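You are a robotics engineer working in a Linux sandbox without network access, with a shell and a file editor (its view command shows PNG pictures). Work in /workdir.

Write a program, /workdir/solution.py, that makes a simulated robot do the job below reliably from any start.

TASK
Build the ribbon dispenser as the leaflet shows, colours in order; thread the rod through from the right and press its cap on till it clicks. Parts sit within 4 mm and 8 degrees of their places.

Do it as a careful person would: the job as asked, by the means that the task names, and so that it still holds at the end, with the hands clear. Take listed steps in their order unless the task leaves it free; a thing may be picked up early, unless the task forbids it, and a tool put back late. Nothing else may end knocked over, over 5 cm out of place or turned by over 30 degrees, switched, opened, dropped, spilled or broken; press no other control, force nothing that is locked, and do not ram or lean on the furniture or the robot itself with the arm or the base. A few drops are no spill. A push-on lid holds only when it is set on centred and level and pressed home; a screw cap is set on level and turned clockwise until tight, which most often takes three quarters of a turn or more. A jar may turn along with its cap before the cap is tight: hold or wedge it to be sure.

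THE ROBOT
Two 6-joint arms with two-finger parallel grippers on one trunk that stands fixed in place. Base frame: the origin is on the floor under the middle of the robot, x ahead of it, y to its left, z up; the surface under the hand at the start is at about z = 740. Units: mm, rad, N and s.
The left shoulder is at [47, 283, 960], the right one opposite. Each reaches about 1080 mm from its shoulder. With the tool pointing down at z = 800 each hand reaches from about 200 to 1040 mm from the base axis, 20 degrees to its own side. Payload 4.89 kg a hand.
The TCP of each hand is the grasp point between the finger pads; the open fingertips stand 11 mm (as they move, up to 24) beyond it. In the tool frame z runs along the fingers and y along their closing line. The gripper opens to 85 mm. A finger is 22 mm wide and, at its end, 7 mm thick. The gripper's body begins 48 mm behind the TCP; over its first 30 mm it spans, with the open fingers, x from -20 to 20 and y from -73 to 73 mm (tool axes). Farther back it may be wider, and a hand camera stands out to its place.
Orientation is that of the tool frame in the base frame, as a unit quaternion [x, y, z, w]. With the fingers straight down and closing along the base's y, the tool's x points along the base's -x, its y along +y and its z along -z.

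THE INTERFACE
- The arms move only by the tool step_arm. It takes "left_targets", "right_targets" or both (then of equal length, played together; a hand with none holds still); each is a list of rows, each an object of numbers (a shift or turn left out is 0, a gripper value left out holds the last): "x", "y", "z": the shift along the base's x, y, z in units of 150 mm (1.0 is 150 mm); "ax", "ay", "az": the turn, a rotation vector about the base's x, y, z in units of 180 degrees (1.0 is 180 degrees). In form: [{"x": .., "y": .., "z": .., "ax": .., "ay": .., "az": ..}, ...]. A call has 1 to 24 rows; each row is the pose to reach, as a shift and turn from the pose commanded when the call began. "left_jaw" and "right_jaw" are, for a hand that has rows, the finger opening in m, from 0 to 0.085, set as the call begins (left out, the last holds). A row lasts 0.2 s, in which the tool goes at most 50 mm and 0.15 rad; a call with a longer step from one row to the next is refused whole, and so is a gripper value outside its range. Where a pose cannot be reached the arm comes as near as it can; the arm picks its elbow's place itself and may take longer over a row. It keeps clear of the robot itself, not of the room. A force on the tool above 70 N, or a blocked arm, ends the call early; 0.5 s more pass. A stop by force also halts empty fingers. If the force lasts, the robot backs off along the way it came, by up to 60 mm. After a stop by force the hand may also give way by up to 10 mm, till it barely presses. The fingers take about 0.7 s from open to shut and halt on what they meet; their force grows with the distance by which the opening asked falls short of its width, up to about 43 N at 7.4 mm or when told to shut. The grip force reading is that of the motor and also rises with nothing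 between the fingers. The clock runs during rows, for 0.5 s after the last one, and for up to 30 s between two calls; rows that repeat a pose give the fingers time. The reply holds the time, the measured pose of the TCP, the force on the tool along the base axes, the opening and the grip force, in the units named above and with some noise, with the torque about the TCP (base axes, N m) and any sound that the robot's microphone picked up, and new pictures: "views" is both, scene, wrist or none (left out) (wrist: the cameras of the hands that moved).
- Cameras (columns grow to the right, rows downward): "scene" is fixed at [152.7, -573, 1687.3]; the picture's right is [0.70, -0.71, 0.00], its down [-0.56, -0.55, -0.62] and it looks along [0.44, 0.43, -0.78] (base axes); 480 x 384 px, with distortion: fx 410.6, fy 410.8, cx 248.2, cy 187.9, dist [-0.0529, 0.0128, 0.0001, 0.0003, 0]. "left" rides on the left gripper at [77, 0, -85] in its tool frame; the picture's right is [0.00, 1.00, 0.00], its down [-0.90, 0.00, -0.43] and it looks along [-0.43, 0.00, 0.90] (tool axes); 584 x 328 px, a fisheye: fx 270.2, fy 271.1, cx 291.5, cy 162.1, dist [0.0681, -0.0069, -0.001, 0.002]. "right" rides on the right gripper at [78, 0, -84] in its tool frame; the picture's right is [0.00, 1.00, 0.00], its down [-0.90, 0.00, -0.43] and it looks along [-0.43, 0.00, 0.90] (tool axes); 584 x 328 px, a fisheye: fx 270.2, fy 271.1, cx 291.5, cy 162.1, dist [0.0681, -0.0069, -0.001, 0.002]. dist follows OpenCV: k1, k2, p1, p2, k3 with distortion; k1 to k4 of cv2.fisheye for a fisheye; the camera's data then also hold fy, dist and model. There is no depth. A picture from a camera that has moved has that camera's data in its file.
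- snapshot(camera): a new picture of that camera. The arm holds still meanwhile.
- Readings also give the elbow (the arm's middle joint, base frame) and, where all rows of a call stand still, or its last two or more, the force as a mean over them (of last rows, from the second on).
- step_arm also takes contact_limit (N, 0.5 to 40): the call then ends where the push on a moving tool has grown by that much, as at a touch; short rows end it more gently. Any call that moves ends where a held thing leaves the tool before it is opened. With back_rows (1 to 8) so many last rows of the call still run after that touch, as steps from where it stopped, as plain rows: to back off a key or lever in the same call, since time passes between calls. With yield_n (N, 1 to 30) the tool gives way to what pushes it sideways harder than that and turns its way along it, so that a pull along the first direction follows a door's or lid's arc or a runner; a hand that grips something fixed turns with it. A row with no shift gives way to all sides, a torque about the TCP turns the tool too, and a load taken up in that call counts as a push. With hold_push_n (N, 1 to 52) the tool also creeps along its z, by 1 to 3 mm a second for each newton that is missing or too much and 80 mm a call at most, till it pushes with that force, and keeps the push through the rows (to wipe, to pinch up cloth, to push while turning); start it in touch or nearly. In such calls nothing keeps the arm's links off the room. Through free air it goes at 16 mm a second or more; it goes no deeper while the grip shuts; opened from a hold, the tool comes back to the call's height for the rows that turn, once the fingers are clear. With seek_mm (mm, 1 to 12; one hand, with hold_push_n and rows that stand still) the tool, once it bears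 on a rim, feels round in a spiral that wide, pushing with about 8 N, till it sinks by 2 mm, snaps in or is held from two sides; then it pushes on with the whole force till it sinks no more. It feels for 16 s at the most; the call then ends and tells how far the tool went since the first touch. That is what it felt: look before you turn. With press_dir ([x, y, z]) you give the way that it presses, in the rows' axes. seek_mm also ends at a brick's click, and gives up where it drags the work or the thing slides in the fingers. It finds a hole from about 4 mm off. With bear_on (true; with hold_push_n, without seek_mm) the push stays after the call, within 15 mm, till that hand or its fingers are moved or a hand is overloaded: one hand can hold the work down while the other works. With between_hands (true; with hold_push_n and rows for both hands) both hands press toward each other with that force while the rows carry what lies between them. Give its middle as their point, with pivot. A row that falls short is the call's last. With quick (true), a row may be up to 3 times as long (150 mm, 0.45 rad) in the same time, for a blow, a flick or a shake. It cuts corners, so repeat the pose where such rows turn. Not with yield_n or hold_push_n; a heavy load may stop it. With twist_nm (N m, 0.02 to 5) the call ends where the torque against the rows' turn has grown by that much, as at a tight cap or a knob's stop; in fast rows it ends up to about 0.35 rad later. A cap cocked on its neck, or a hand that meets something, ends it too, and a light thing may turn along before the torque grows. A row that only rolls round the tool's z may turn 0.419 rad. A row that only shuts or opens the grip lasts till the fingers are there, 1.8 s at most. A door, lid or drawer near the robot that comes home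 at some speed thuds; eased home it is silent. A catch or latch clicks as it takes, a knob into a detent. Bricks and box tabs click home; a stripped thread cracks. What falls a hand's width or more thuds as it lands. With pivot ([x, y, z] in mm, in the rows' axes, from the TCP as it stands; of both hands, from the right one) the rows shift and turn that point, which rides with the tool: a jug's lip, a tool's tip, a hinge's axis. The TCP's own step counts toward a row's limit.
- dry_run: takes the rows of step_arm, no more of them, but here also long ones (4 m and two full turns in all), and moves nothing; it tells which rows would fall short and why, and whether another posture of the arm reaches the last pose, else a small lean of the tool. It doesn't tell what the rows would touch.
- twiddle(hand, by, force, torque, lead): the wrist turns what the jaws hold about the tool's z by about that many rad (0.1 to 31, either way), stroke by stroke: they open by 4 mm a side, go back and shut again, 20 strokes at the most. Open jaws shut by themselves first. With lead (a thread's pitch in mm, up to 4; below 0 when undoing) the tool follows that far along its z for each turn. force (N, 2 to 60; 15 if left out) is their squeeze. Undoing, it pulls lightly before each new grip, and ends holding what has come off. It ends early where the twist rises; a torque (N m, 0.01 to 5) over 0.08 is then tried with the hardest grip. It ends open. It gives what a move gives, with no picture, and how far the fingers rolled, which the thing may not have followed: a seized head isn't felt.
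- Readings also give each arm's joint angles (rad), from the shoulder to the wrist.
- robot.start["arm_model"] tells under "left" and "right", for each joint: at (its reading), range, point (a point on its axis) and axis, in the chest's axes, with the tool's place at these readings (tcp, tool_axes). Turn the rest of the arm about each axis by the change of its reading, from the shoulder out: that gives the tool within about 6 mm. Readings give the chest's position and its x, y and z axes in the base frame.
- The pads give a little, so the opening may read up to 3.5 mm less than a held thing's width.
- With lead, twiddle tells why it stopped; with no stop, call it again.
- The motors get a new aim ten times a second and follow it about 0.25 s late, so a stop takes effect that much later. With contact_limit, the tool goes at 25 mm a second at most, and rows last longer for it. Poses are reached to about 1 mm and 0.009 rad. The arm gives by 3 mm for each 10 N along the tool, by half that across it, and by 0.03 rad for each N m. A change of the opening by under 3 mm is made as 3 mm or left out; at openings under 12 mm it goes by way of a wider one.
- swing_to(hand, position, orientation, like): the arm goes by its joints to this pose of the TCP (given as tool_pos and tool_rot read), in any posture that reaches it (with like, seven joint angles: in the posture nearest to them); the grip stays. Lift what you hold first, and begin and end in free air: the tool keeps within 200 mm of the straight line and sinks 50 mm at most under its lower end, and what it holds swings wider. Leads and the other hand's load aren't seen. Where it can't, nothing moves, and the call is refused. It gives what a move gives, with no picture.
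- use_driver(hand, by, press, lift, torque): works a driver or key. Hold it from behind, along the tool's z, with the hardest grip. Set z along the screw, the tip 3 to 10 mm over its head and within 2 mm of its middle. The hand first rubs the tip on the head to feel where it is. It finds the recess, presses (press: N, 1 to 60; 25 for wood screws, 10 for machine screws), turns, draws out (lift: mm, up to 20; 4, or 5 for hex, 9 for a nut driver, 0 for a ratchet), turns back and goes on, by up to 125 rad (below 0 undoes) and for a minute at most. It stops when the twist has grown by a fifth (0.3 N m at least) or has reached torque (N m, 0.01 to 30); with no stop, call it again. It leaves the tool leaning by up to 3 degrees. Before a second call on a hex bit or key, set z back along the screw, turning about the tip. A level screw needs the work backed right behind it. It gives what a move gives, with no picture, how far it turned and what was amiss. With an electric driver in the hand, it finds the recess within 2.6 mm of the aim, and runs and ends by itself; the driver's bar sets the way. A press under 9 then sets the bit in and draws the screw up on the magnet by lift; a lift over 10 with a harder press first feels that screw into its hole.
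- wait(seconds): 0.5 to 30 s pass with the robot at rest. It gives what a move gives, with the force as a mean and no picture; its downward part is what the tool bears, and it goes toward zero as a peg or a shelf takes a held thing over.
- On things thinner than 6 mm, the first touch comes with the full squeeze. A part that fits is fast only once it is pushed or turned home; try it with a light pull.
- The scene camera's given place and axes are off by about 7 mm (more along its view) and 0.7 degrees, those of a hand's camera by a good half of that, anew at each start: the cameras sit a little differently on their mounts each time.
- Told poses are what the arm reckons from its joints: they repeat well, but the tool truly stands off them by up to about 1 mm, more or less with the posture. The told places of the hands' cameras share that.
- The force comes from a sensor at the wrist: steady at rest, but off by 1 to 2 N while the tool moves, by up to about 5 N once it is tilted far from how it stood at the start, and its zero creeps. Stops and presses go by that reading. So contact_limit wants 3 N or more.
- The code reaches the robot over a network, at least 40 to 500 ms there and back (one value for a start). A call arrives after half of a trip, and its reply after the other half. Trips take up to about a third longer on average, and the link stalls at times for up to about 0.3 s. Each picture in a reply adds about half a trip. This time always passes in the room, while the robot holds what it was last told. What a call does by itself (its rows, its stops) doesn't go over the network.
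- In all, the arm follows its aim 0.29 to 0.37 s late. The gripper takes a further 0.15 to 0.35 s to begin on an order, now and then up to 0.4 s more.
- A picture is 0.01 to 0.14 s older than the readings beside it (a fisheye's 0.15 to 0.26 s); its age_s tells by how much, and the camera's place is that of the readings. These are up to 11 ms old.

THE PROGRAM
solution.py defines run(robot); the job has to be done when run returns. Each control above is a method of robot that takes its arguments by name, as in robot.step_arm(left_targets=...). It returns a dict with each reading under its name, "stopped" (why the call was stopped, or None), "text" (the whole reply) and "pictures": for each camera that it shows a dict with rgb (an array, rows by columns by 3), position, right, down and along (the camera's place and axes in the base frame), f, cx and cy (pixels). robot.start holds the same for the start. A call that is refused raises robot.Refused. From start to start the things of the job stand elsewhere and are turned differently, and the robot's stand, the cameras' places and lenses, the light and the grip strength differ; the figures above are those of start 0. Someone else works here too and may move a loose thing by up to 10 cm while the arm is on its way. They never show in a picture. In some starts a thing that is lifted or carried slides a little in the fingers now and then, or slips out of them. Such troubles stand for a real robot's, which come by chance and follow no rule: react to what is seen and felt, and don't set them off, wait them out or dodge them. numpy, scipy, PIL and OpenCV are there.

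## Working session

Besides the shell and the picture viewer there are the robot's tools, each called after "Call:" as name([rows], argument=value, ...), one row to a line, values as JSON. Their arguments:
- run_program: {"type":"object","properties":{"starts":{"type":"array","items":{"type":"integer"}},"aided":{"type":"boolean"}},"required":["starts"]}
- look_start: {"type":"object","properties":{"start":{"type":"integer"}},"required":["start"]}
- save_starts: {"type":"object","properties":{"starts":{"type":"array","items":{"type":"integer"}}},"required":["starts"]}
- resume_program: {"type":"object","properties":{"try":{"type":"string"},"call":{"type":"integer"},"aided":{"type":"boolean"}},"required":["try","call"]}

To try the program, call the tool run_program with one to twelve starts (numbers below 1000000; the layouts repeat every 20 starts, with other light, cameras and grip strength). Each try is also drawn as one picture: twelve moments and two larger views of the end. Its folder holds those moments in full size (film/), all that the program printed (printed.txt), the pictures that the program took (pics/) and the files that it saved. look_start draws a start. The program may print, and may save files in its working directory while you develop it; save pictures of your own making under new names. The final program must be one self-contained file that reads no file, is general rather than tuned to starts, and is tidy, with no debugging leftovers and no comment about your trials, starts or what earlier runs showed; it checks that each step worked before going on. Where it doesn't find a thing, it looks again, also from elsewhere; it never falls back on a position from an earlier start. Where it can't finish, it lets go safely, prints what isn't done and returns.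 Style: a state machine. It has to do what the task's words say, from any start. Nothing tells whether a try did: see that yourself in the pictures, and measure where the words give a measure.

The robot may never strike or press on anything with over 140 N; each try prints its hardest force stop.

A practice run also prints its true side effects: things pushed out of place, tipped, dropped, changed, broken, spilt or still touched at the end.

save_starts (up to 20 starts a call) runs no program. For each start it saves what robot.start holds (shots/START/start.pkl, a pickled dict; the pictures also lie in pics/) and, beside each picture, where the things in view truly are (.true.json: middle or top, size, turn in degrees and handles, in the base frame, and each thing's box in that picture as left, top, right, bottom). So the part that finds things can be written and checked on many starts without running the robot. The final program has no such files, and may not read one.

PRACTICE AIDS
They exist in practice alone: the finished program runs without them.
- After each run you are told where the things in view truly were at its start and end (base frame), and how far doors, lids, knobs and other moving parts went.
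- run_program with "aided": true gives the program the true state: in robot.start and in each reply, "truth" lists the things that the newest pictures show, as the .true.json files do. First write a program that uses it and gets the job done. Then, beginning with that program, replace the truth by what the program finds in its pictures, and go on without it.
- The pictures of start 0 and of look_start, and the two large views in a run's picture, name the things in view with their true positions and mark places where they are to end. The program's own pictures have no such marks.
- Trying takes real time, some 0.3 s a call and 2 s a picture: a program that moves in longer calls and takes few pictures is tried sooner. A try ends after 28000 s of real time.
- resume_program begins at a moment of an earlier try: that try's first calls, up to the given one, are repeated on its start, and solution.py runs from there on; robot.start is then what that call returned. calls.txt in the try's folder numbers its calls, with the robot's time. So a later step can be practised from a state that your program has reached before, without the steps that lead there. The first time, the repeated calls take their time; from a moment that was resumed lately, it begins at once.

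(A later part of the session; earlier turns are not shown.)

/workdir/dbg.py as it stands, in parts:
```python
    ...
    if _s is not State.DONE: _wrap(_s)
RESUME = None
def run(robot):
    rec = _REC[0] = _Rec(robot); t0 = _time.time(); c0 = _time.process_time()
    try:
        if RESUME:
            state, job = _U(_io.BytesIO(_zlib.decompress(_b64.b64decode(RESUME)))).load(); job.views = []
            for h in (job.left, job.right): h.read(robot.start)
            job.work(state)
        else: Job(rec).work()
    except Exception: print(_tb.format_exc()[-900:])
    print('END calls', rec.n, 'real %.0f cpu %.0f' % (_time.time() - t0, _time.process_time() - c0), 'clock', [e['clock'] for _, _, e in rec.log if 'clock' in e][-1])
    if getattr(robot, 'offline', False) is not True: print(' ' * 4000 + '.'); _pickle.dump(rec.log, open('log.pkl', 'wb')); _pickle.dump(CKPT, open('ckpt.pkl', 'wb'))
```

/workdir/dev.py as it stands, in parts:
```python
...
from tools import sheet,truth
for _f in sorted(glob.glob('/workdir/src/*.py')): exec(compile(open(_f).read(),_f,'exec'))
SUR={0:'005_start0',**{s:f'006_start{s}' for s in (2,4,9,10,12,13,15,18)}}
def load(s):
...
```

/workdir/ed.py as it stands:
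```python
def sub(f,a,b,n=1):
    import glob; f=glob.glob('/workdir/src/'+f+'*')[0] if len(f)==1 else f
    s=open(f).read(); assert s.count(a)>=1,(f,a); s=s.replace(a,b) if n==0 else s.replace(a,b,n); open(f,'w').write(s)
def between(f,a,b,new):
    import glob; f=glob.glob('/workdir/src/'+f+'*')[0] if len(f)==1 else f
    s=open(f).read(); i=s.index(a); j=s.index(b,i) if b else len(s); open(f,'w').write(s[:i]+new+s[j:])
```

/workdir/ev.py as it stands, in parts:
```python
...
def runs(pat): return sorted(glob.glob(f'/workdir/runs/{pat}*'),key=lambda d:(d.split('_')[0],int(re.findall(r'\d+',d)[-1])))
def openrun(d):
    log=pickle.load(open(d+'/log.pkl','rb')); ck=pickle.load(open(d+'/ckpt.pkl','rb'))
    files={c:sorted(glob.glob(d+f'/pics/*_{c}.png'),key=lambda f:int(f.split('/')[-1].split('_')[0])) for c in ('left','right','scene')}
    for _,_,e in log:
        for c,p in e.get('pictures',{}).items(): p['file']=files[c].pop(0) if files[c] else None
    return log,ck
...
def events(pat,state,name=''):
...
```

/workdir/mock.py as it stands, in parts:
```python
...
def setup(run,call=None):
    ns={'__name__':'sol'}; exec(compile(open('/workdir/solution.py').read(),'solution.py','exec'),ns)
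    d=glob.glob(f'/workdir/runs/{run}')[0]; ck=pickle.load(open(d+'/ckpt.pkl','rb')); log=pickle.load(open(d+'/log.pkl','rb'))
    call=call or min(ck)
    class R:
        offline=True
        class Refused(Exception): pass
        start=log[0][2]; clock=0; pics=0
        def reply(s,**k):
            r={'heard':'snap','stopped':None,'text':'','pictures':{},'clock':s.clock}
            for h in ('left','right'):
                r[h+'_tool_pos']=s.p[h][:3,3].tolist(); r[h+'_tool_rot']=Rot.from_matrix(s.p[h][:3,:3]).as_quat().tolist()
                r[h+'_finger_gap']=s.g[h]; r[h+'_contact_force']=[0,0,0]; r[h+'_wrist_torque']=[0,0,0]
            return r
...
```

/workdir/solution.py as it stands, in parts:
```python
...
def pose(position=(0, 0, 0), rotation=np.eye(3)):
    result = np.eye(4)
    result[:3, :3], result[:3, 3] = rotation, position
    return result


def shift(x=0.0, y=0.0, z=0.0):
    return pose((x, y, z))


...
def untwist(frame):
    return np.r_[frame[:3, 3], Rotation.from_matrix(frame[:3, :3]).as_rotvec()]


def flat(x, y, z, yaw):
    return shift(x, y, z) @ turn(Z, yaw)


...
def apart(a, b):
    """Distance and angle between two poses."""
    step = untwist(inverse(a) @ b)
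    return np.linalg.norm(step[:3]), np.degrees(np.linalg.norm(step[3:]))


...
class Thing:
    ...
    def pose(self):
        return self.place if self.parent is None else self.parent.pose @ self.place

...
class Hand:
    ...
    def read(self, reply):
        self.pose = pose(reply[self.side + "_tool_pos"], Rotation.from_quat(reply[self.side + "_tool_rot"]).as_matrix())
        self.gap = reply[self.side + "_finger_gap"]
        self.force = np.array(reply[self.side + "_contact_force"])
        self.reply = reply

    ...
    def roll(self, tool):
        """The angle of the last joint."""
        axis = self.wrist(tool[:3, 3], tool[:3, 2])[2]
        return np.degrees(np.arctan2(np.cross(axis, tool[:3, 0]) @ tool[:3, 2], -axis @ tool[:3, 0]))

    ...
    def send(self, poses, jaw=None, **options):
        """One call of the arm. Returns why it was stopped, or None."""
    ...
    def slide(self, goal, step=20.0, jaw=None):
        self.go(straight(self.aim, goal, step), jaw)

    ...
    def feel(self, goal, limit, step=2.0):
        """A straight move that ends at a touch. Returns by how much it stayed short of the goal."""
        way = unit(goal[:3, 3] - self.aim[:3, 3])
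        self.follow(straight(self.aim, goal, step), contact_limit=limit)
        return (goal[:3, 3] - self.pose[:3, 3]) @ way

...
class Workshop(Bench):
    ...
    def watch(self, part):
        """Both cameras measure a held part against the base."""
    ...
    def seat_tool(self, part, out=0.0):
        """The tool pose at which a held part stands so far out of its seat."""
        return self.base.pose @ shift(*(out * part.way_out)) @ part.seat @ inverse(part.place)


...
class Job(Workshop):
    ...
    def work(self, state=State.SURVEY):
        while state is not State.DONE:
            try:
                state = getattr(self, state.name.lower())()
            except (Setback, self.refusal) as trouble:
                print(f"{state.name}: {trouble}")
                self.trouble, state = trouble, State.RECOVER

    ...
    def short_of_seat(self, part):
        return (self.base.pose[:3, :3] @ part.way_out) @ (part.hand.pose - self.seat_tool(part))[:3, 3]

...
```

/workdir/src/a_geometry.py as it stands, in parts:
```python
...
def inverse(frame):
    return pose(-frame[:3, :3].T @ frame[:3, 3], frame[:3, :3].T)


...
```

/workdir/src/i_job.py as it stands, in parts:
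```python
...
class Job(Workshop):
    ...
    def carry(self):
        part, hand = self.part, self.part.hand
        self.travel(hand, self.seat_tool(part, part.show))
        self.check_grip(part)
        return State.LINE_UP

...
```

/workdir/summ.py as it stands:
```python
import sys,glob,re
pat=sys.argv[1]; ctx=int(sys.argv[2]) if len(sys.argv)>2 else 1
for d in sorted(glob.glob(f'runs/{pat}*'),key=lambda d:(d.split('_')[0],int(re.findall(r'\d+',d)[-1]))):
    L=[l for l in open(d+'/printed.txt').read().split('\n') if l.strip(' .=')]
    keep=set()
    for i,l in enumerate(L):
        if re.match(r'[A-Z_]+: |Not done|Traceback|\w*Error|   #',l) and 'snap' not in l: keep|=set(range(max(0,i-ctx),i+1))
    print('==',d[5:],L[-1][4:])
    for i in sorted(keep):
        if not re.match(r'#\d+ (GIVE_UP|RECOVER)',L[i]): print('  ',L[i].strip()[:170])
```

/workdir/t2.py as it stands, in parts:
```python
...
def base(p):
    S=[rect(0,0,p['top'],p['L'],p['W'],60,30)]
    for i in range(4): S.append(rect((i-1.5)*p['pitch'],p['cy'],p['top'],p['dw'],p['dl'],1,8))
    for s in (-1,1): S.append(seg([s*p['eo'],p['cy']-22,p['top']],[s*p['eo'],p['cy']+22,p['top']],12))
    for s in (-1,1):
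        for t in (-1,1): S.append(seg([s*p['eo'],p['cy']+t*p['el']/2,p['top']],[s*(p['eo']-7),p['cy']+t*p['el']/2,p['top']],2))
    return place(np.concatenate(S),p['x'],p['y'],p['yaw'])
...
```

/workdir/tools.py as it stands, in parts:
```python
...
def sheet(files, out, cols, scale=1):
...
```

```bash
cd /workdir
python summ.py 014 1 | cut -c1-150
```

```text
== 014_start1 calls 356 real 962 cpu 81 clock 923.8
   lowered divider 8.7 [-0.1  1.1  0.5]
   #155 stopped in row 3 (left hand): it sank and bears again, or is held from two sides; the commanded pose is now the measured one []
== 014_start2 calls 337 real 896 cpu 75 clock 845.4
   lowered divider 9.5 [-0.1  0.1  0.7]
   #95 stopped in row 3 (left hand): it sank and bears again, or is held from two sides; the commanded pose is now the measured one []
   lowered divider 9.5 [ 0.2 -0.5  0.4]
   #115 stopped in row 3 (left hand): it sank and bears again, or is held from two sides; the commanded pose is now the measured one []
   cap -2.6 [-0.6  9.7 -1.7] [-1.7 -8.2  0.8] None
   PRESS: the cap does not click
   cap -2.9 [-1.   9.9 -1.6] [-1.9 -8.   0.7] None
   PRESS: the cap does not click
   cap -2.9 [-0.4 10.9 -1.1] [-2.  -8.6  1.3] None
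   PRESS: the cap does not click
   Not done: cap, guide
== 014_start4 calls 360 real 966 cpu 81 clock 891.9
   lowered divider 9.3 [ 0.2 -1.6  1.3]
   #156 stopped in row 3 (left hand): it sank and bears again, or is held from two sides; the commanded pose is now the measured one []
== 014_start11 calls 351 real 904 cpu 83 clock 824.4
   lowered divider 8.6 [-0.1 -0.3  0.3]
   #97 stopped in row 3 (left hand): it sank and bears again, or is held from two sides; the commanded pose is now the measured one []
== 014_start12 calls 337 real 1058 cpu 81 clock 910.1
   lowered end plate 8.9 [0.2 0.2 0. ]
   #58 stopped in row 3 (left hand): it sank and bears again, or is held from two sides; the commanded pose is now the measured one []
   lowered end plate 9.2 [0.8 0.6 1. ]
   #77 stopped in row 3 (left hand): it sank and bears again, or is held from two sides; the commanded pose is now the measured one []
   lowered divider 9.5 [0.6 0.6 1.5]
   #97 stopped in row 3 (left hand): it sank and bears again, or is held from two sides; the commanded pose is now the measured one []
   lowered divider 8.8 [0.4 0.3 1.6]
   #117 stopped in row 3 (left hand): it sank and bears again, or is held from two sides; the commanded pose is now the measured one []
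   sought 7.3 [ 1.2  0.8 -2.2]
   LOWER: the divider does not go in
   lowered divider 9.0 [0.7 0.6 1.7]
   #167 stopped in row 3 (left hand): it sank and bears again, or is held from two sides; the commanded pose is now the measured one []
   #330 CARRY cap
   CARRY: the left arm did not get through (fell short)
   #331 CARRY cap
   CARRY: the left arm did not get through (fell short)
   f81 #335 cap v2 sc 0.83 n33 d[0.6, -0.3, 3.4] r[-0.0, -5.1, -0.0] err [0.6, 1.3, -0.3] tilt 85
   LINE_UP: the left arm did not get through (fell short)
   Not done: cap, guide
== 014_start13 calls 355 real 1003 cpu 83 clock 962.4
   lowered divider 8.5 [ 0.4  0.  -0.4]
   #136 stopped in row 3 (left hand): it sank and bears again, or is held from two sides; the commanded pose is now the measured one []
== 014_start14 calls 76 real 372 cpu 40 clock 247.8
   #69 CARRY end plate
   #70 stopped in row 7 (left hand): the held thing left the tool; the commanded pose is now the measured one []
   CARRY: the left arm did not get through (stopped in row 7 (left hand): the held thing left the tool; the commanded pose is now the measured one)
   Not done: end plate, divider, divider, divider, divider, white roll, green roll, red roll, yellow roll, purple roll, rod, cap, guide
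== 014_start15 calls 290 real 772 cpu 74 clock 696.7
   lowered end plate 9.8 [-0.3  0.3  0.4]
   #78 stopped in row 3 (left hand): it sank and bears again, or is held from two sides; the commanded pose is now the measured one []
   lowered divider 9.2 [-1.   2.   0.2]
   #137 stopped in row 3 (left hand): it sank and bears again, or is held from two sides; the commanded pose is now the measured one []
   f71 #282 rod v2 sc 0.09 n423 d[-9.0, -2.1, 0.2] r[-0.0, -0.1, -0.2] err [22.9, 8.6, 0.1] tilt 90
   LOCATE: the rod is not where it was
   f72 #286 rod v2 sc 0.08 n418 d[-9.0, -1.9, 0.1] r[-0.0, -0.1, -0.1] err [23.0, 8.6, 0.0] tilt 90
   LOCATE: the rod is not where it was
   f73 #290 rod v2 sc 0.08 n422 d[-6.0, -2.4, 0.7] r[-0.0, 0.0, 0.3] err [21.8, 5.7, 0.8] tilt 90
   LOCATE: the rod is not where it was
   Not done: rod, cap, guide
== 014_start16 calls 169 real 566 cpu 54 clock 409.5
   lowered end plate 8.1 [ 0.  -0.1 -0.9]
   #59 stopped in row 3 (left hand): it sank and bears again, or is held from two sides; the commanded pose is now the measured one []
   #161 TAKE white roll
   TAKE: no way to take the white roll
   #165 TAKE white roll
   TAKE: no way to take the white roll
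   #169 TAKE white roll
   TAKE: no way to take the white roll
   Not done: white roll, green roll, red roll, yellow roll, purple roll, rod, cap, guide
== 014_start17 calls 351 real 902 cpu 83 clock 815.2
   lowered divider 9.0 [0.4 0.2 0.4]
   #115 stopped in row 3 (left hand): it sank and bears again, or is held from two sides; the commanded pose is now the measured one []
   lowered divider 9.0 [ 0.4  0.5 -0.2]
   #154 stopped in row 3 (left hand): it sank and bears again, or is held from two sides; the commanded pose is now the measured one []
== 014_start18 calls 275 real 792 cpu 69 clock 751.6
   lowered end plate 8.9 [0.9 1.  0.2]
   #77 stopped in row 3 (left hand): it sank and bears again, or is held from two sides; the commanded pose is now the measured one []
   #268 CARRY purple roll
   #269 stopped in row 9 (right hand): the held thing left the tool; the commanded pose is now the measured one []
   CARRY: the right arm did not get through (stopped in row 9 (right hand): the held thing left the tool; the commanded pose is now the measured one)
   Not done: purple roll, rod, cap, guide
== 014_start19 calls 351 real 958 cpu 82 clock 876.3
```

```bash
cd /workdir && cat > t15.py <<'E'
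from ev import *
import sys
ims=[]
for r,nm in (('014_start14','end plate'),('014_start18','roll')):
    log,ck=openrun(runs(r)[0])
    i=[k for k,(n,kw,e) in enumerate(log) if 'left the tool' in str(e.get('stopped'))][0]
    side='left' if nm=='end plate' else 'right'
    for k in range(i-3,len(log)):
        n,kw,e=log[k]
        print(k,e['clock'],len(kw.get(side+'_targets',[])),e[side+'_tool_pos'],e[side+'_finger_gap'],e.get('heard'),[ (t['centre'],t['yaw'],t['tilt']) for t in e.get('truth',[]) if nm in t['name'] and e['pictures'] and (nm!='roll' or t['centre'][1]<-200)])
        if k>=i and e['pictures']: ims.append(list(e['pictures'].values())[0]['file'])
sheet(ims,'v/a.png',3)
E
python t15.py
```

```text
67 227.7 6 [688.5, 311.2, 800.4] 8.0 None []
68 229.9 6 [688.6, 311.4, 814.4] 8.0 None []
69 231.2 1 [688.4, 311.3, 826.5] 8.0 None []
70 233.6 8 [661.1, 65.8, 868.6] 0.0 None []
71 235.1 2 [661.1, 65.9, 868.7] 0.0 None [([670.0, 128.0, 764.0], 85.0, 116), ([658.0, -152.0, 784.0], -88.0, 0)]
72 238.3 10 [661.1, 65.9, 868.6] 0.0 None []
73 240.9 7 [653.8, 73.2, 939.9] 85.3 None []
74 242.4 2 [653.7, 73.1, 939.8] 85.3 None [([670.0, 128.0, 764.0], 85.0, 116), ([658.0, -152.0, 784.0], -88.0, 0)]
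75 246.3 13 [653.9, 58.6, 939.5] 85.3 None []
76 247.8 2 [654.0, 58.4, 939.8] 85.3 None [([670.0, 128.0, 764.0], 85.0, 116), ([658.0, -152.0, 784.0], -88.0, 0)]
266 730.3 6 [716.4, -526.2, 763.2] 56.5 None []
267 732.4 6 [716.8, -526.8, 776.8] 56.5 None []
268 733.6 1 [716.6, -526.4, 788.5] 56.5 None []
269 736.5 20 [724.6, -408.5, 849.1] 32.8 None []
270 737.8 2 [724.6, -408.4, 849.1] 0.0 None [([747.0, -427.0, 766.0], 6.0, 0)]
271 741.0 10 [724.6, -408.4, 849.1] 0.0 None []
272 745.0 10 [715.6, -388.9, 940.0] 85.3 None []
273 746.4 2 [715.6, -389.0, 940.2] 85.3 None [([747.0, -427.0, 766.0], 6.0, 0)]
274 750.3 13 [716.3, -403.9, 939.6] 85.3 None []
275 751.6 2 [716.3, -403.6, 939.7] 85.3 None [([747.0, -427.0, 766.0], 6.0, 0)]
```

View /workdir/v/a.png

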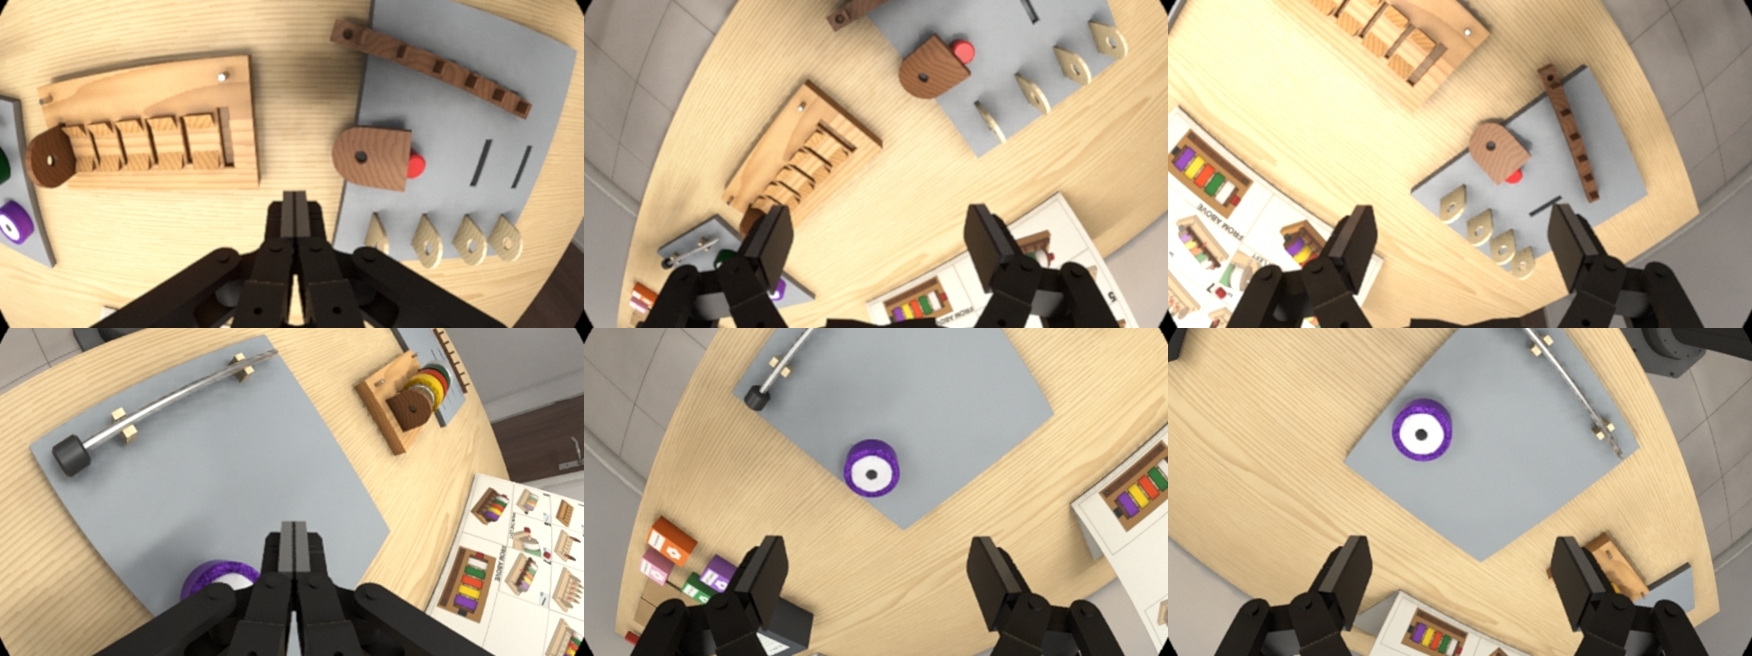

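```bash
cd /workdir && grep -H "^cap \|cap v" runs/014*/printed.txt | sed 's/runs.014_//; s/.printed.txt//; s/  */ /g' | cut -c1-130 | grep -v "cap v[23] .* tilt 0" ; sed -n '/THREAD/,$p' runs/014_start12/printed.txt | cut -c1-150 | grep -v '^ *\.*$' | head -40
```

```text
start1: f79 #321 cap v2 sc 0.92 n30 d[1.2, 0.2, 0.2] r[-0.1, 0.6, -0.0] err [-0.3, -0.1, -0.7] tilt 90
start1:cap -3.0 [-0.6 15.3 -4.2] [ -2.2 -10. 1.8] snap
start1: f81 #332 cap v2 sc 0.66 n67 d[3.1, 0.4, 3.7] r[-0.1, -2.8, 0.0] err [-0.6, 2.8, -1.6] tilt 90
start11: f79 #316 cap v2 sc 0.89 n33 d[0.9, 0.3, 1.2] r[-0.1, 0.3, 0.0] err [-0.0, 0.6, -0.3] tilt 90
start11:cap -2.9 [0.8 9.7 0.3] [ -1. -10.8 -0.5] snap
start11: f81 #327 cap v2 sc 0.59 n68 d[3.3, 0.4, 3.3] r[-1.1, -4.5, 0.1] err [-0.9, 3.6, -1.8] tilt 90
start12: f81 #335 cap v2 sc 0.83 n33 d[0.6, -0.3, 3.4] r[-0.0, -5.1, -0.0] err [0.6, 1.3, -0.3] tilt 85
start13: f79 #320 cap v2 sc 0.91 n30 d[1.1, -0.0, 0.4] r[0.0, 0.2, 0.0] err [0.1, -0.2, -0.7] tilt 90
start13:cap -2.7 [-1.2 11.6 2. ] [ -0.9 -10.9 0.4] snap
start13: f81 #331 cap v2 sc 0.60 n50 d[1.8, -0.7, 2.1] r[-0.7, 3.4, 0.1] err [-0.3, 1.7, -1.3] tilt 90
start17: f79 #316 cap v2 sc 0.87 n30 d[-0.1, 0.0, 0.3] r[0.0, -0.2, 0.0] err [0.2, 1.5, -0.2] tilt 90
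start17:cap -2.4 [ 5. 11.9 4.3] [-0.9 -9.7 -2.1] snap
start17: f81 #327 cap v2 sc 0.70 n52 d[1.1, 0.5, -2.6] r[0.3, -0.9, 0.0] err [0.6, -3.8, 0.4] tilt 90
start19: f79 #316 cap v2 sc 0.90 n34 d[1.2, 0.1, 0.2] r[0.1, -0.4, -0.0] err [-0.0, -0.3, -1.1] tilt 90
start19:cap -3.3 [ 0.6 11.9 -0.8] [ -0.7 -11.2 0.8] snap
start19: f81 #327 cap v2 sc 0.74 n38 d[2.2, -0.2, -1.1] r[-0.9, 6.8, -0.1] err [-0.7, -1.4, -1.7] tilt 90
start2: f79 #313 cap v2 sc 0.93 n35 d[0.4, -0.0, 0.8] r[0.0, 0.2, 0.0] err [-0.3, 0.2, -1.5] tilt 90
start2:cap -2.6 [-0.9 9.9 -1.9] [-2.1 -7.6 0.7] None
start2:cap -2.6 [-0.6 9.7 -1.7] [-1.7 -8.2 0.8] None
start2: f81 #322 cap v2 sc 0.90 n35 d[-0.2, -0.3, 0.5] r[0.1, 0.1, -0.0] err [0.1, -0.1, -0.8] tilt 90
start2:cap -3.0 [-1.2 10.9 -1.6] [-1.5 -8.2 0.7] None
start2:cap -2.9 [-1. 9.9 -1.6] [-1.9 -8. 0.7] None
start2: f83 #331 cap v2 sc 0.87 n35 d[0.1, -0.3, 0.8] r[-0.1, -0.2, -0.0] err [-0.3, -0.1, -0.9] tilt 89
start2:cap -2.9 [-0.2 10.9 -1.3] [-2.1 -8.4 1.3] None
start2:cap -2.9 [-0.4 10.9 -1.1] [-2. -8.6 1.3] None
start4: f79 #325 cap v2 sc 0.93 n32 d[0.9, 0.1, 1.2] r[-0.0, 0.0, -0.0] err [1.0, 0.5, -1.1] tilt 90
start4:cap -2.5 [ 1. 10.9 0. ] [-1.2 -9.9 2.9] snap
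start4: f81 #336 cap v2 sc 0.60 n50 d[2.5, -0.6, 2.2] r[-0.6, 2.0, 0.0] err [0.6, 2.6, -1.0] tilt 90
#313 THREAD rod
rod 170 -0.3 [0.4 1.3 0.3] [-0.2, 0.01, -0.01]
rod 136 0.3 [-0.1  1.5  0.1] [-0.21, -0.04, -0.02]
rod 102 -0.3 [0.2 1.5 0.2] [-0.21, -0.01, -0.01]
rod 68 -0.0 [-0.4  1.2  0.3] [-0.2, -0.08, -0.06]
rod 34 1.7 [-0.1 -3.7  0.3] [-0.26, -0.03, 0.01]
rod 0 2.8 [-0.7 -6.1  0. ] [-0.34, -0.13, -0.11]
#319 LOCATE cap
     f77 #323 cap v2 sc 0.46 n97 d[-0.7, -0.1, -0.1] r[0.0, 0.0, 0.0] err [-0.7, -0.1, -14.1] tilt 0
     f78 #323 cap v2 sc 0.79 n125 d[1.6, -0.1, -0.0] r[0.0, 0.0, 0.0] err [-0.4, -0.1, -0.0] tilt 0
#323 TAKE cap
     f79 #325 cap v3 sc 0.80 n187 d[0.2, 0.1, -0.1] r[0.0, 0.0, 0.0] err [-0.2, 0.1, -0.1] tilt 0
#328 LIFT cap
drawn 0.3 [-0.4  0.  -0.8] 22.0
#330 CARRY cap
CARRY: the left arm did not get through (fell short)
#331 RECOVER cap
#331 CARRY cap
CARRY: the left arm did not get through (fell short)
#332 RECOVER cap
#332 CARRY cap
#333 LINE_UP cap
     f80 #335 base v2 sc 0.36 n422 d[-0.3, 1.3, 0.0] r[0.0, 0.0, 0.2] err [1.2, -41.5, 0.0] tilt 0 dyaw -0.0
     f81 #335 cap v2 sc 0.83 n33 d[0.6, -0.3, 3.4] r[-0.0, -5.1, -0.0] err [0.6, 1.3, -0.3] tilt 85
LINE_UP: the left arm did not get through (fell short)
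#337 RECOVER cap
#337 GIVE_UP cap
Not done: cap, guide
END calls 337 real 1058 cpu 81 clock 910.1
```

View /workdir/runs/014_start12/film.png

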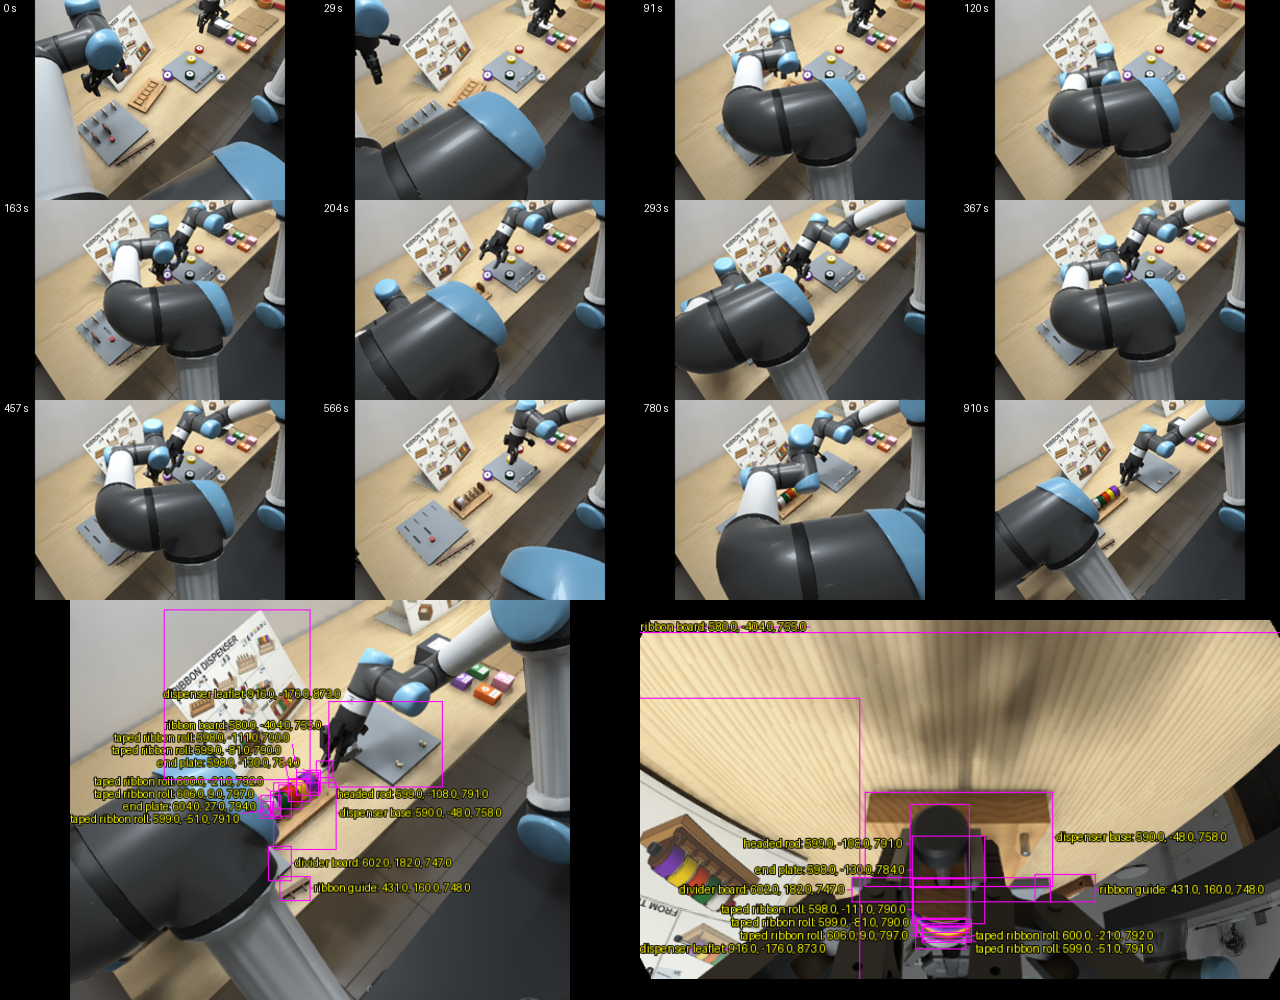

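```bash
cd /workdir && python - <<'E'
from ev import *
log,ck=openrun(runs('014_start12')[0])
for d,c,job,views in events('014_start12','LINE_UP','rod'):
    B=job.base.pose
    for t in views[-1].truth:
        if np.linalg.norm(np.array(t['centre'])[:2]-B[:2,3])<330 and 'board' not in t['name']: print(t['name'],carry(inverse(B),t['centre']).round(1),t['yaw'],t['tilt'])
for c in range(313,321): e=log[c][2]; print(c,e['right_tool_pos'],e['right_contact_force'],e['right_wrist_torque'])
E
grep -h "^lowered\|^sought\|rod v" runs/014_start12/printed.txt | cut -c1-130; grep -H "^rod \(34\|0\)\|rod v" runs/014*/printed.txt | sed 's/runs.014_//; s/.printed.txt//; s/  */ /g' | cut -c1-120 | grep -v start15
```

```text
dispenser base [-0.9 -0.2 18. ] -90.0 0
end plate [-83.    7.4  44. ] -90.0 0
end plate [81.   7.2 44. ] -90.0 0
plywood divider [48.  8. 41.] -90.0 0
plywood divider [15.   6.9 41. ] -90.0 0
plywood divider [-17.    7.7  41. ] -90.0 0
plywood divider [-49.   10.6  45. ] -90.0 16
taped ribbon roll [-65.    8.5  50. ] 0.0 90
taped ribbon roll [-33.    8.7  50. ] 0.0 90
taped ribbon roll [ 0.   7.8 50. ] 180.0 90
taped ribbon roll [32.  8. 50.] 180.0 90
taped ribbon roll [64.   8.1 50. ] 180.0 90
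headed rod [201.    6.7  51. ] 150.0 90
ribbon guide [-241.2 -159.3    8. ] -101.0 90
rod cap [-277.7  -40.5   24. ] -126.0 0
313 [595.9, -380.6, 805.1] [-0.4, 1.2, 0.4] [-0.19, -0.07, -0.05]
314 [595.7, -360.8, 804.8] [0.4, 1.3, 0.3] [-0.2, 0.01, -0.01]
315 [595.6, -327.4, 804.8] [-0.1, 1.5, 0.1] [-0.21, -0.04, -0.02]
316 [595.6, -292.8, 805.4] [0.2, 1.5, 0.2] [-0.21, -0.01, -0.01]
317 [595.9, -259.1, 804.9] [-0.4, 1.2, 0.3] [-0.2, -0.08, -0.06]
318 [596.2, -226.8, 805.5] [-0.1, -3.7, 0.3] [-0.26, -0.03, 0.01]
319 [596.3, -193.9, 805.4] [-0.7, -6.1, 0.0] [-0.34, -0.13, -0.11]
320 [596.4, -193.4, 805.2] [-0.6, -4.4, -0.1] [-0.31, -0.12, -0.1]
lowered end plate 8.9 [0.2 0.2 0. ]
sought -0.0 [-2.7 -2.7 -8.9]
lowered end plate 9.2 [0.8 0.6 1. ]
sought -0.4 [-0.2 -1.  -9.6]
lowered divider 9.5 [0.6 0.6 1.5]
sought 1.8 [-1.8  2.8 -7.7]
lowered divider 8.8 [0.4 0.3 1.6]
sought -0.7 [-0.2 -0.5 -9.5]
lowered divider -0.5 [0.7 1.3 1.2]
lowered divider 11.7 [1.  0.6 0.4]
sought 9.5 [ 1.7  0.6 -2.2]
sought 7.3 [ 1.2  0.8 -2.2]
lowered divider 9.0 [0.7 0.6 1.7]
sought -0.5 [ 0.1 -0.1 -9.5]
lowered white roll -0.0 [0.  3.2 1.9]
lowered green roll 0.0 [0.  2.7 1.9]
lowered red roll 0.2 [0.2 2.4 1.6]
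lowered yellow roll 0.1 [0.  2.1 1.6]
lowered purple roll 1.0 [-0.6  1.9  1.6]
     f73 #299 rod v2 sc 0.56 n417 d[1.0, 0.1, -1.0] r[-0.0, 0.1, 0.0] err [1.2, -0.3, -0.8] tilt 90
     f74 #301 rod v3 sc 0.62 n591 d[-0.7, -0.2, 0.3] r[-0.0, -0.4, -0.1] err [1.2, 0.4, -1.0] tilt 90
     f76 #310 rod v2 sc 0.50 n267 d[-0.1, 0.5, 1.0] r[0.0, -0.2, 0.1] err [1.0, 0.4, 0.6] tilt 90
start1: f71 #286 rod v2 sc 0.58 n427 d[0.9, 0.5, -1.1] r[0.0, 0.2, 0.1] err [-0.4, 0.3, -0.8] tilt 90
start1: f72 #288 rod v3 sc 0.64 n588 d[-0.9, -0.4, 0.2] r[0.0, -0.4, -0.2] err [-0.5, 1.2, -1.2] tilt 90
start1: f74 #297 rod v2 sc 0.60 n274 d[0.6, 0.3, 0.9] r[0.0, 0.5, -0.0] err [-0.8, -0.3, 1.4] tilt 90
start1:rod 34 -0.5 [-2.6 -1. 1.8] [-0.09, -0.33, -0.24]
start1:rod 0 0.3 [-2.4 -1.1 1.6] [-0.06, -0.32, -0.18]
start11: f71 #282 rod v2 sc 0.54 n393 d[0.1, 0.1, -0.5] r[-0.0, -0.1, -0.1] err [-0.7, 1.0, -0.6] tilt 90
start11: f72 #284 rod v3 sc 0.60 n564 d[-0.5, -0.0, 0.2] r[-0.0, -0.2, -0.0] err [-0.6, 1.5, -0.7] tilt 90
start11: f74 #293 rod v2 sc 0.55 n287 d[1.3, -0.2, 0.8] r[0.0, 0.7, -0.1] err [-0.9, -0.2, 1.7] tilt 90
start11:rod 34 0.4 [ 0.1 -0.8 -0.3] [0.13, 0.07, 0.02]
start11:rod 0 0.5 [ 0.4 -2. -0.1] [0.14, 0.01, -0.05]
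start12: f73 #299 rod v2 sc 0.56 n417 d[1.0, 0.1, -1.0] r[-0.0, 0.1, 0.0] err [1.2, -0.3, -0.8] tilt 90
start12: f74 #301 rod v3 sc 0.62 n591 d[-0.7, -0.2, 0.3] r[-0.0, -0.4, -0.1] err [1.2, 0.4, -1.0] tilt 90
start12: f76 #310 rod v2 sc 0.50 n267 d[-0.1, 0.5, 1.0] r[0.0, -0.2, 0.1] err [1.0, 0.4, 0.6] tilt 90
start12:rod 34 1.7 [-0.1 -3.7 0.3] [-0.26, -0.03, 0.01]
start12:rod 0 2.8 [-0.7 -6.1 0. ] [-0.34, -0.13, -0.11]
start13: f71 #285 rod v2 sc 0.51 n416 d[1.0, -0.1, -0.5] r[-0.0, -0.2, -0.1] err [0.7, -0.4, -0.7] tilt 90
start13: f72 #287 rod v3 sc 0.58 n581 d[-0.6, -0.6, 0.2] r[0.0, -0.3, 0.1] err [-0.2, 0.2, -1.0] tilt 90
start13: f74 #296 rod v2 sc 0.56 n275 d[0.7, 0.1, 1.4] r[-0.0, 0.5, 0.1] err [-0.7, -0.3, 2.0] tilt 90
start13:rod 34 -0.0 [-1.4 -1.8 1. ] [0.12, -0.18, -0.12]
start13:rod 0 0.3 [-0.5 -1.8 1.1] [0.07, -0.11, -0.07]
start17: f71 #281 rod v2 sc 0.50 n409 d[0.1, 0.1, -0.5] r[-0.0, -0.1, -0.1] err [0.9, 0.2, -0.7] tilt 90
start17: f72 #283 rod v3 sc 0.58 n579 d[-0.3, 0.1, -0.2] r[0.0, 0.0, 0.1] err [0.8, 0.6, -0.8] tilt 90
start17: f74 #292 rod v2 sc 0.62 n276 d[-0.5, 0.1, 1.3] r[0.0, 0.8, 0.2] err [0.1, 0.8, 2.1] tilt 90
start17:rod 34 0.5 [ 0.4 -0.6 -0.9] [0.2, -0.03, 0.01]
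start17:rod 0 0.1 [ 1. -1. -1.] [0.31, -0.04, 0.05]
start19: f71 #282 rod v2 sc 0.51 n405 d[0.9, 0.2, -1.1] r[0.0, -0.1, -0.1] err [-0.9, 1.1, -1.3] tilt 90
start19: f72 #284 rod v3 sc 0.59 n565 d[-0.5, -0.2, 0.0] r[0.0, -0.2, -0.0] err [-0.9, 1.6, -1.5] tilt 90
start19: f74 #293 rod v2 sc 0.55 n274 d[0.4, -0.2, 1.4] r[0.0, 0.8, 0.1] err [-1.2, 0.1, 1.7] tilt 90
start19:rod 34 0.0 [ 0.1 -1.2 0.6] [0.1, -0.1, -0.08]
start19:rod 0 0.6 [-0.8 -0.9 0.3] [0.01, -0.14, -0.09]
start2: f71 #279 rod v2 sc 0.66 n415 d[1.0, -0.0, -0.8] r[-0.0, 0.0, -0.0] err [0.4, 1.2, -0.8] tilt 90
start2: f72 #281 rod v3 sc 0.70 n571 d[-0.6, -0.1, 0.3] r[-0.0, -0.3, -0.0] err [0.3, 1.8, -0.9] tilt 90
start2: f74 #290 rod v2 sc 0.54 n276 d[-0.0, -0.1, 1.0] r[-0.0, 0.2, 0.1] err [0.2, 2.6, 0.3] tilt 90
start2:rod 34 -0.1 [-1.5 1. 1. ] [-0.31, -0.22, -0.19]
start2:rod 0 -0.2 [-1.9 0.7 0.8] [-0.28, -0.27, -0.24]
start4: f71 #290 rod v2 sc 0.61 n417 d[0.6, 0.1, -1.0] r[0.0, 0.1, 0.0] err [0.2, 2.0, -0.9] tilt 90
start4: f72 #292 rod v3 sc 0.68 n579 d[-0.5, -0.1, 0.2] r[0.0, -0.3, -0.1] err [0.2, 2.5, -1.1] tilt 90
start4: f74 #301 rod v2 sc 0.54 n267 d[1.7, 0.2, 3.4] r[0.0, -0.3, 0.1] err [0.3, 0.7, 3.5] tilt 90
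start4:rod 34 0.9 [-2.1 -2.6 3.7] [0.0, -0.07, -0.03]
start4:rod 0 0.8 [-4.3 -3.4 5.7] [0.06, -0.09, -0.06]
```

```bash
cd /workdir
cat > build.py <<'E'
import glob,sys,pickle,base64
s=''.join(open(f).read() for f in sorted(glob.glob('/workdir/src/*.py')))
if 'final' not in sys.argv: s+=open('/workdir/dbg.py').read()
if 'resume' in sys.argv:
    i=sys.argv.index('resume'); c=pickle.load(open('/workdir/runs/%s/ckpt.pkl'%sys.argv[i+1],'rb'))
    s=s.replace('RESUME = None','RESUME = %r'%base64.b64encode(c[int(sys.argv[i+2])]))
if 'exp' in sys.argv: s+=open(sys.argv[sys.argv.index('exp')+1]).read()
compile(s,'solution.py','exec'); open('/workdir/solution.py','w').write(s); print(s.count('\n'),'lines')
E
python - <<'E'
from ed import *
sub('dbg.py','''            job.work(state)''','''            globals().get('experiment', lambda job: job.work(state))(job)''')
sub('dbg.py',"print(' ' * 4000 + '.')","print(' ' * 2100 + '.')")
E
cat > ex/dither.py <<'E'

def experiment(job):
    part=job.part; hand=part.hand
    def dither(off,ax,ay):
        rows=[]
        for k in range(24):
            a=2*np.pi*k/6; f=min(1,(23-k)/3)
            rows.append(job.base.pose@shift(ax*f*np.sin(a),ay*f*np.cos(a),part.depth+1.5-5*k/23)@part.seat@flat(*off[:2],0,off[2])@inverse(part.place))
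        return hand.send(rows,contact_limit=6)
    offs=[(0,0,0),(.7,0,0),(-.7,0,0),(1.3,0,0),(-1.3,0,0),(0,1,0),(0,-1,0),(0,1.7,0),(0,-1.7,0),(0,0,1.2),(0,0,-1.2),(.8,.8,.6),(-.8,-.8,.6),(2,0,0),(-2,0,0)]
    for off in offs:
        B=job.base.pose; P=job.seat_tool(part)
        job.watch(part)
        print('E base moved',untwist(inverse(B)@job.base.pose)[:2].round(1),'tool goal moved',(B[:3,:3].T@(job.seat_tool(part)-P)[:3,3]).round(1),round(apart(P,job.seat_tool(part))[1],1))
        hand.slide(job.seat_tool(part,part.depth+3)@inverse(inverse(part.place))@flat(*off[:2],0,off[2])@inverse(part.place),8)
        t=hand.reply['clock']; st=dither(off,1.1,0.8)
        s1=job.short_of_seat(part); f1=hand.force
        if not st or s1<8.3: hand.feel(shift(z=-s1-2)@hand.aim,5,1.5)
        print('E off',off,'stop',str(st)[11:17],'short %.1f'%s1,f1,'-> %.1f'%job.short_of_seat(part),'t %.1f'%(hand.reply['clock']-t))
        hand.feel(shift(z=part.depth+3-job.short_of_seat(part))@hand.aim,6,2.5)
E
grep -n "LOWER" runs/014_start12/printed.txt | head -8; python build.py resume 014_start12 95 exp ex/dither.py
```

```text
21:#56 LOWER end plate
39:#75 LOWER end plate
57:#95 LOWER divider
75:#115 LOWER divider
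93:#135 LOWER divider
109:#154 LOWER divider
113:LOWER: the divider does not go in
119:#165 LOWER divider
1686 lines
```

Call:
resume_program(try="014_start12", call=95, aided=true)

```text
start 12: the program ran to its end; ended at 478 s after 98 calls; force stops 0; side effects: dispenser wall3 is still touched; picture: runs/015_start12/film.png
truly, at the start (base frame, mm): dispenser base middle [629.0, -96.0, 758.0], turned -76.0 degrees; end plate middle [606.0, 245.0, 776.0], turned -89.0 degrees; end plate middle [607.0, 184.0, 776.0], turned -89.0 degrees; plywood divider middle [686.0, 246.0, 773.0], turned -89.0 degrees; plywood divider middle [687.0, 192.0, 773.0], turned -89.0 degrees; plywood divider middle [687.0, 138.0, 773.0], turned -89.0 degrees; plywood divider middle [688.0, 84.0, 773.0], turned -89.0 degrees; taped ribbon roll middle [413.0, -467.0, 752.0], turned -138.0 degrees; taped ribbon roll middle [550.0, -350.0, 766.0], turned -32.0 degrees; taped ribbon roll middle [659.0, -583.0, 752.0], turned -61.0 degrees; taped ribbon roll middle [627.0, -457.0, 766.0], turned -52.0 degrees; taped ribbon roll middle [640.0, -264.0, 760.0], turned 98.0 degrees; headed rod middle [478.0, -405.0, 768.0], turned -93.0 degrees; ribbon guide middle [431.0, 160.0, 748.0], turned -101.0 degrees; rod cap middle [550.0, 196.0, 764.0], turned -126.0 degrees; ribbon board middle [580.0, -404.0, 755.0], turned -90.0 degrees
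truly, at the end (base frame, mm): dispenser base middle [589.0, -79.0, 758.0], turned -90.0 degrees; end plate middle [597.0, 2.0, 784.0], turned -90.0 degrees; end plate middle [596.0, -161.0, 784.0], turned -90.0 degrees; plywood divider middle [686.0, 245.0, 773.0], turned -90.0 degrees; plywood divider middle [687.0, 191.0, 773.0], turned -90.0 degrees; plywood divider middle [687.0, 137.0, 773.0], turned -90.0 degrees; plywood divider middle [597.0, -30.0, 794.0], turned -90.0 degrees; taped ribbon roll middle [413.0, -467.0, 752.0], turned -138.0 degrees; taped ribbon roll middle [550.0, -350.0, 766.0], turned -32.0 degrees; taped ribbon roll middle [627.0, -457.0, 766.0], turned -52.0 degrees; taped ribbon roll middle [640.0, -264.0, 760.0], turned 98.0 degrees; headed rod middle [478.0, -405.0, 768.0], turned -93.0 degrees; ribbon guide middle [431.0, 160.0, 748.0], turned -101.0 degrees; rod cap middle [550.0, 196.0, 764.0], turned -126.0 degrees; divider board middle [602.0, 164.0, 747.0], turned -90.0 degrees; ribbon board middle [580.0, -404.0, 755.0], turned -90.0 degrees
> 9.7 t 4.9
     f28 #94 base v2 sc 0.68 n438 d[-0.3, 0.1, 0.0] r[0.0, 0.0, 0.1] err [0.6, -0.1, 0.0] tilt 0 dyaw -0.2
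     f29 #94 divider v2 sc 0.88 n54 d[-0.3, 0.1, -0.9] r[-0.2, 0.1, -0.0] err [0.6, 0.1, -0.7] tilt 1 dyaw -0.2
E base moved [-0.3  0.1] tool goal moved [ 0.1 -0.2  0.7] 0.4
E off (-2, 0, 0) stop  short 6.5 [ 0.9 -2.5  0.4] -> -1.0 t 7.9
END calls 98 real 272 cpu 13 clock 477.9
                                                                                                                                                                                                                                                                                                                                                                                                                                                                                                                                                                                                                                                                                                                                                                                                                                                                                                                                                                                                                                                                                                                                                                                                                                                                                                                                                                                                                                                                                                                                                                                                                                                                                                                                                                                                                                                                                                                                                                                                                                                                                                                                                                                    .
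```

```bash
cd /workdir && d=$(ls -d runs/* | tail -1); echo $d; grep "^E\|Trace\|Error" -A0 $d/printed.txt | cut -c1-130; grep "divider v" $d/printed.txt | cut -c1-130 | head -16
```

```text
runs/015_start12
E base moved [-0.1 -0.2] tool goal moved [-0.1 -0.2 -0.3] 0.2
E off (0, 0, 0) stop  short 7.2 [-0.3  0.9  0.4] -> -0.1 t 8.2
--
E base moved [0.  0.1] tool goal moved [ 0.  -0.1  0.1] 0.2
E off (0.7, 0, 0) stop row 21 short 9.7 [0.  0.8 3.5] -> 9.7 t 5.0
--
E base moved [-0.3 -0.1] tool goal moved [ 0.1 -0.3  0.4] 0.4
E off (-0.7, 0, 0) stop  short 5.0 [-0.3  1.1  1.1] -> -0.4 t 8.0
--
E base moved [0.5 0.3] tool goal moved [ 0.1  0.4 -0.2] 0.2
E off (1.3, 0, 0) stop row 22 short 9.7 [ 0.6 -0.2  2.8] -> 9.7 t 5.2
--
E base moved [-0.2 -0.1] tool goal moved [ 0.  -0.4 -0.9] 0.6
E off (-1.3, 0, 0) stop  short 4.0 [1.1 0.3 0.3] -> 0.7 t 7.8
--
E base moved [ 0.1 -0.1] tool goal moved [-0.1 -0.1  0.3] 0.0
E off (0, 1, 0) stop row 22 short 9.1 [-0.6  0.3  3.1] -> 9.1 t 5.1
--
E base moved [-0.   0.2] tool goal moved [-0.   0.2 -0.3] 0.1
E off (0, -1, 0) stop row 10 short 10.7 [0.6 0.5 3. ] -> 10.7 t 2.8
--
E base moved [ 0.1 -0.4] tool goal moved [ 0.3 -0.5 -0.1] 0.3
E off (0, 1.7, 0) stop row 6  short 10.5 [0.7 0.1 0. ] -> 10.5 t 1.9
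--
E base moved [-0.1  0.3] tool goal moved [-0.2  0.3  0.5] 0.0
E off (0, -1.7, 0) stop row 24 short 9.6 [ 3.  -0.3  2.6] -> 9.6 t 5.7
--
E base moved [ 0.2 -0.4] tool goal moved [ 0.2 -0.8  0.5] 0.6
E off (0, 0, 1.2) stop  short 3.9 [1.5 0.6 1.1] -> -0.4 t 7.6
--
E base moved [-0.1  0. ] tool goal moved [-0.3  0.4 -0.3] 0.7
E off (0, 0, -1.2) stop  short 4.9 [ 3.2 -0.3  2.1] -> -0.4 t 7.7
--
E base moved [-0.5  0. ] tool goal moved [-0.1  0.4  0.6] 0.3
E off (0.8, 0.8, 0.6) stop  short 8.2 [-0.2  1.4  5.2] -> 7.6 t 7.2
--
E base moved [0.6 0.3] tool goal moved [ 0.6  0.4 -0.2] 0.1
E off (-0.8, -0.8, 0.6) stop  short 6.4 [1.  0.9 1.2] -> -0.8 t 8.0
--
E base moved [ 0.1 -0.3] tool goal moved [-0.  -0.3 -0.5] 0.2
E off (2, 0, 0) stop row 21 short 9.7 [-1.4  2.4  4. ] -> 9.7 t 4.9
--
E base moved [-0.3  0.1] tool goal moved [ 0.1 -0.2  0.7] 0.4
E off (-2, 0, 0) stop  short 6.5 [ 0.9 -2.5  0.4] -> -1.0 t 7.9
END calls 98 real 272 cpu 13 clock 477.9
     f1 #3 divider v2 sc 0.82 n89 d[0.4, -0.2, 0.3] r[0.0, 0.0, -0.0] err [0.8, -0.8, -0.5] tilt 0 dyaw -0.2
     f3 #10 divider v2 sc 0.81 n89 d[0.4, -0.1, -0.4] r[-0.1, -0.0, -0.0] err [0.6, -0.1, -0.0] tilt 0 dyaw -0.2
     f5 #16 divider v2 sc 0.86 n54 d[0.1, 0.1, -0.3] r[-0.2, 0.0, -0.0] err [0.2, 0.2, -0.3] tilt 0 dyaw -0.2
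     f7 #23 divider v2 sc 0.80 n89 d[0.7, 0.1, 0.4] r[0.2, -0.0, -0.0] err [0.2, -0.6, 0.3] tilt 0 dyaw 0.2
     f9 #29 divider v2 sc 0.83 n62 d[0.0, -0.4, 0.9] r[-0.6, 0.1, 0.0] err [0.5, 0.4, 0.9] tilt 0 dyaw -0.2
     f11 #36 divider v2 sc 0.84 n89 d[0.8, -0.0, -0.4] r[0.0, -0.1, -0.0] err [0.4, -0.2, 0.5] tilt 0 dyaw -0.3
     f13 #42 divider v2 sc 0.80 n86 d[0.2, -0.1, 0.3] r[-0.0, 0.0, 0.0] err [0.8, 0.1, 0.8] tilt 0 dyaw -0.2
     f15 #48 divider v2 sc 0.82 n62 d[0.5, -0.5, -0.2] r[-0.3, 0.0, 0.0] err [0.6, -0.3, 0.9] tilt 0 dyaw 0.3
     f17 #54 divider v2 sc 0.81 n85 d[0.5, -0.1, -0.6] r[0.1, -0.0, 0.0] err [1.0, 0.3, -0.1] tilt 0 dyaw -0.3
     f19 #60 divider v2 sc 0.74 n54 d[0.3, -0.3, -0.4] r[-0.6, 0.0, 0.0] err [1.1, -0.8, -0.4] tilt 0 dyaw -0.2
     f21 #67 divider v2 sc 0.84 n90 d[0.4, 0.1, 0.4] r[0.7, -0.0, -0.0] err [1.0, 0.1, -0.2] tilt 1 dyaw -0.1
     f23 #74 divider v2 sc 0.80 n81 d[0.1, 0.1, -0.5] r[0.4, -0.0, 0.0] err [0.4, 0.5, -0.5] tilt 0 dyaw 0.5
     f25 #81 divider v2 sc 0.79 n91 d[0.6, 0.1, 0.3] r[0.1, 0.0, -0.0] err [0.4, 0.0, -0.9] tilt 0 dyaw 0.2
     f27 #88 divider v2 sc 0.84 n90 d[0.8, -0.1, 0.5] r[-0.1, -0.0, -0.0] err [0.3, -0.4, -0.2] tilt 0 dyaw 0.2
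     f29 #94 divider v2 sc 0.88 n54 d[-0.3, 0.1, -0.9] r[-0.2, 0.1, -0.0] err [0.6, 0.1, -0.7] tilt 1 dyaw -0.2
```

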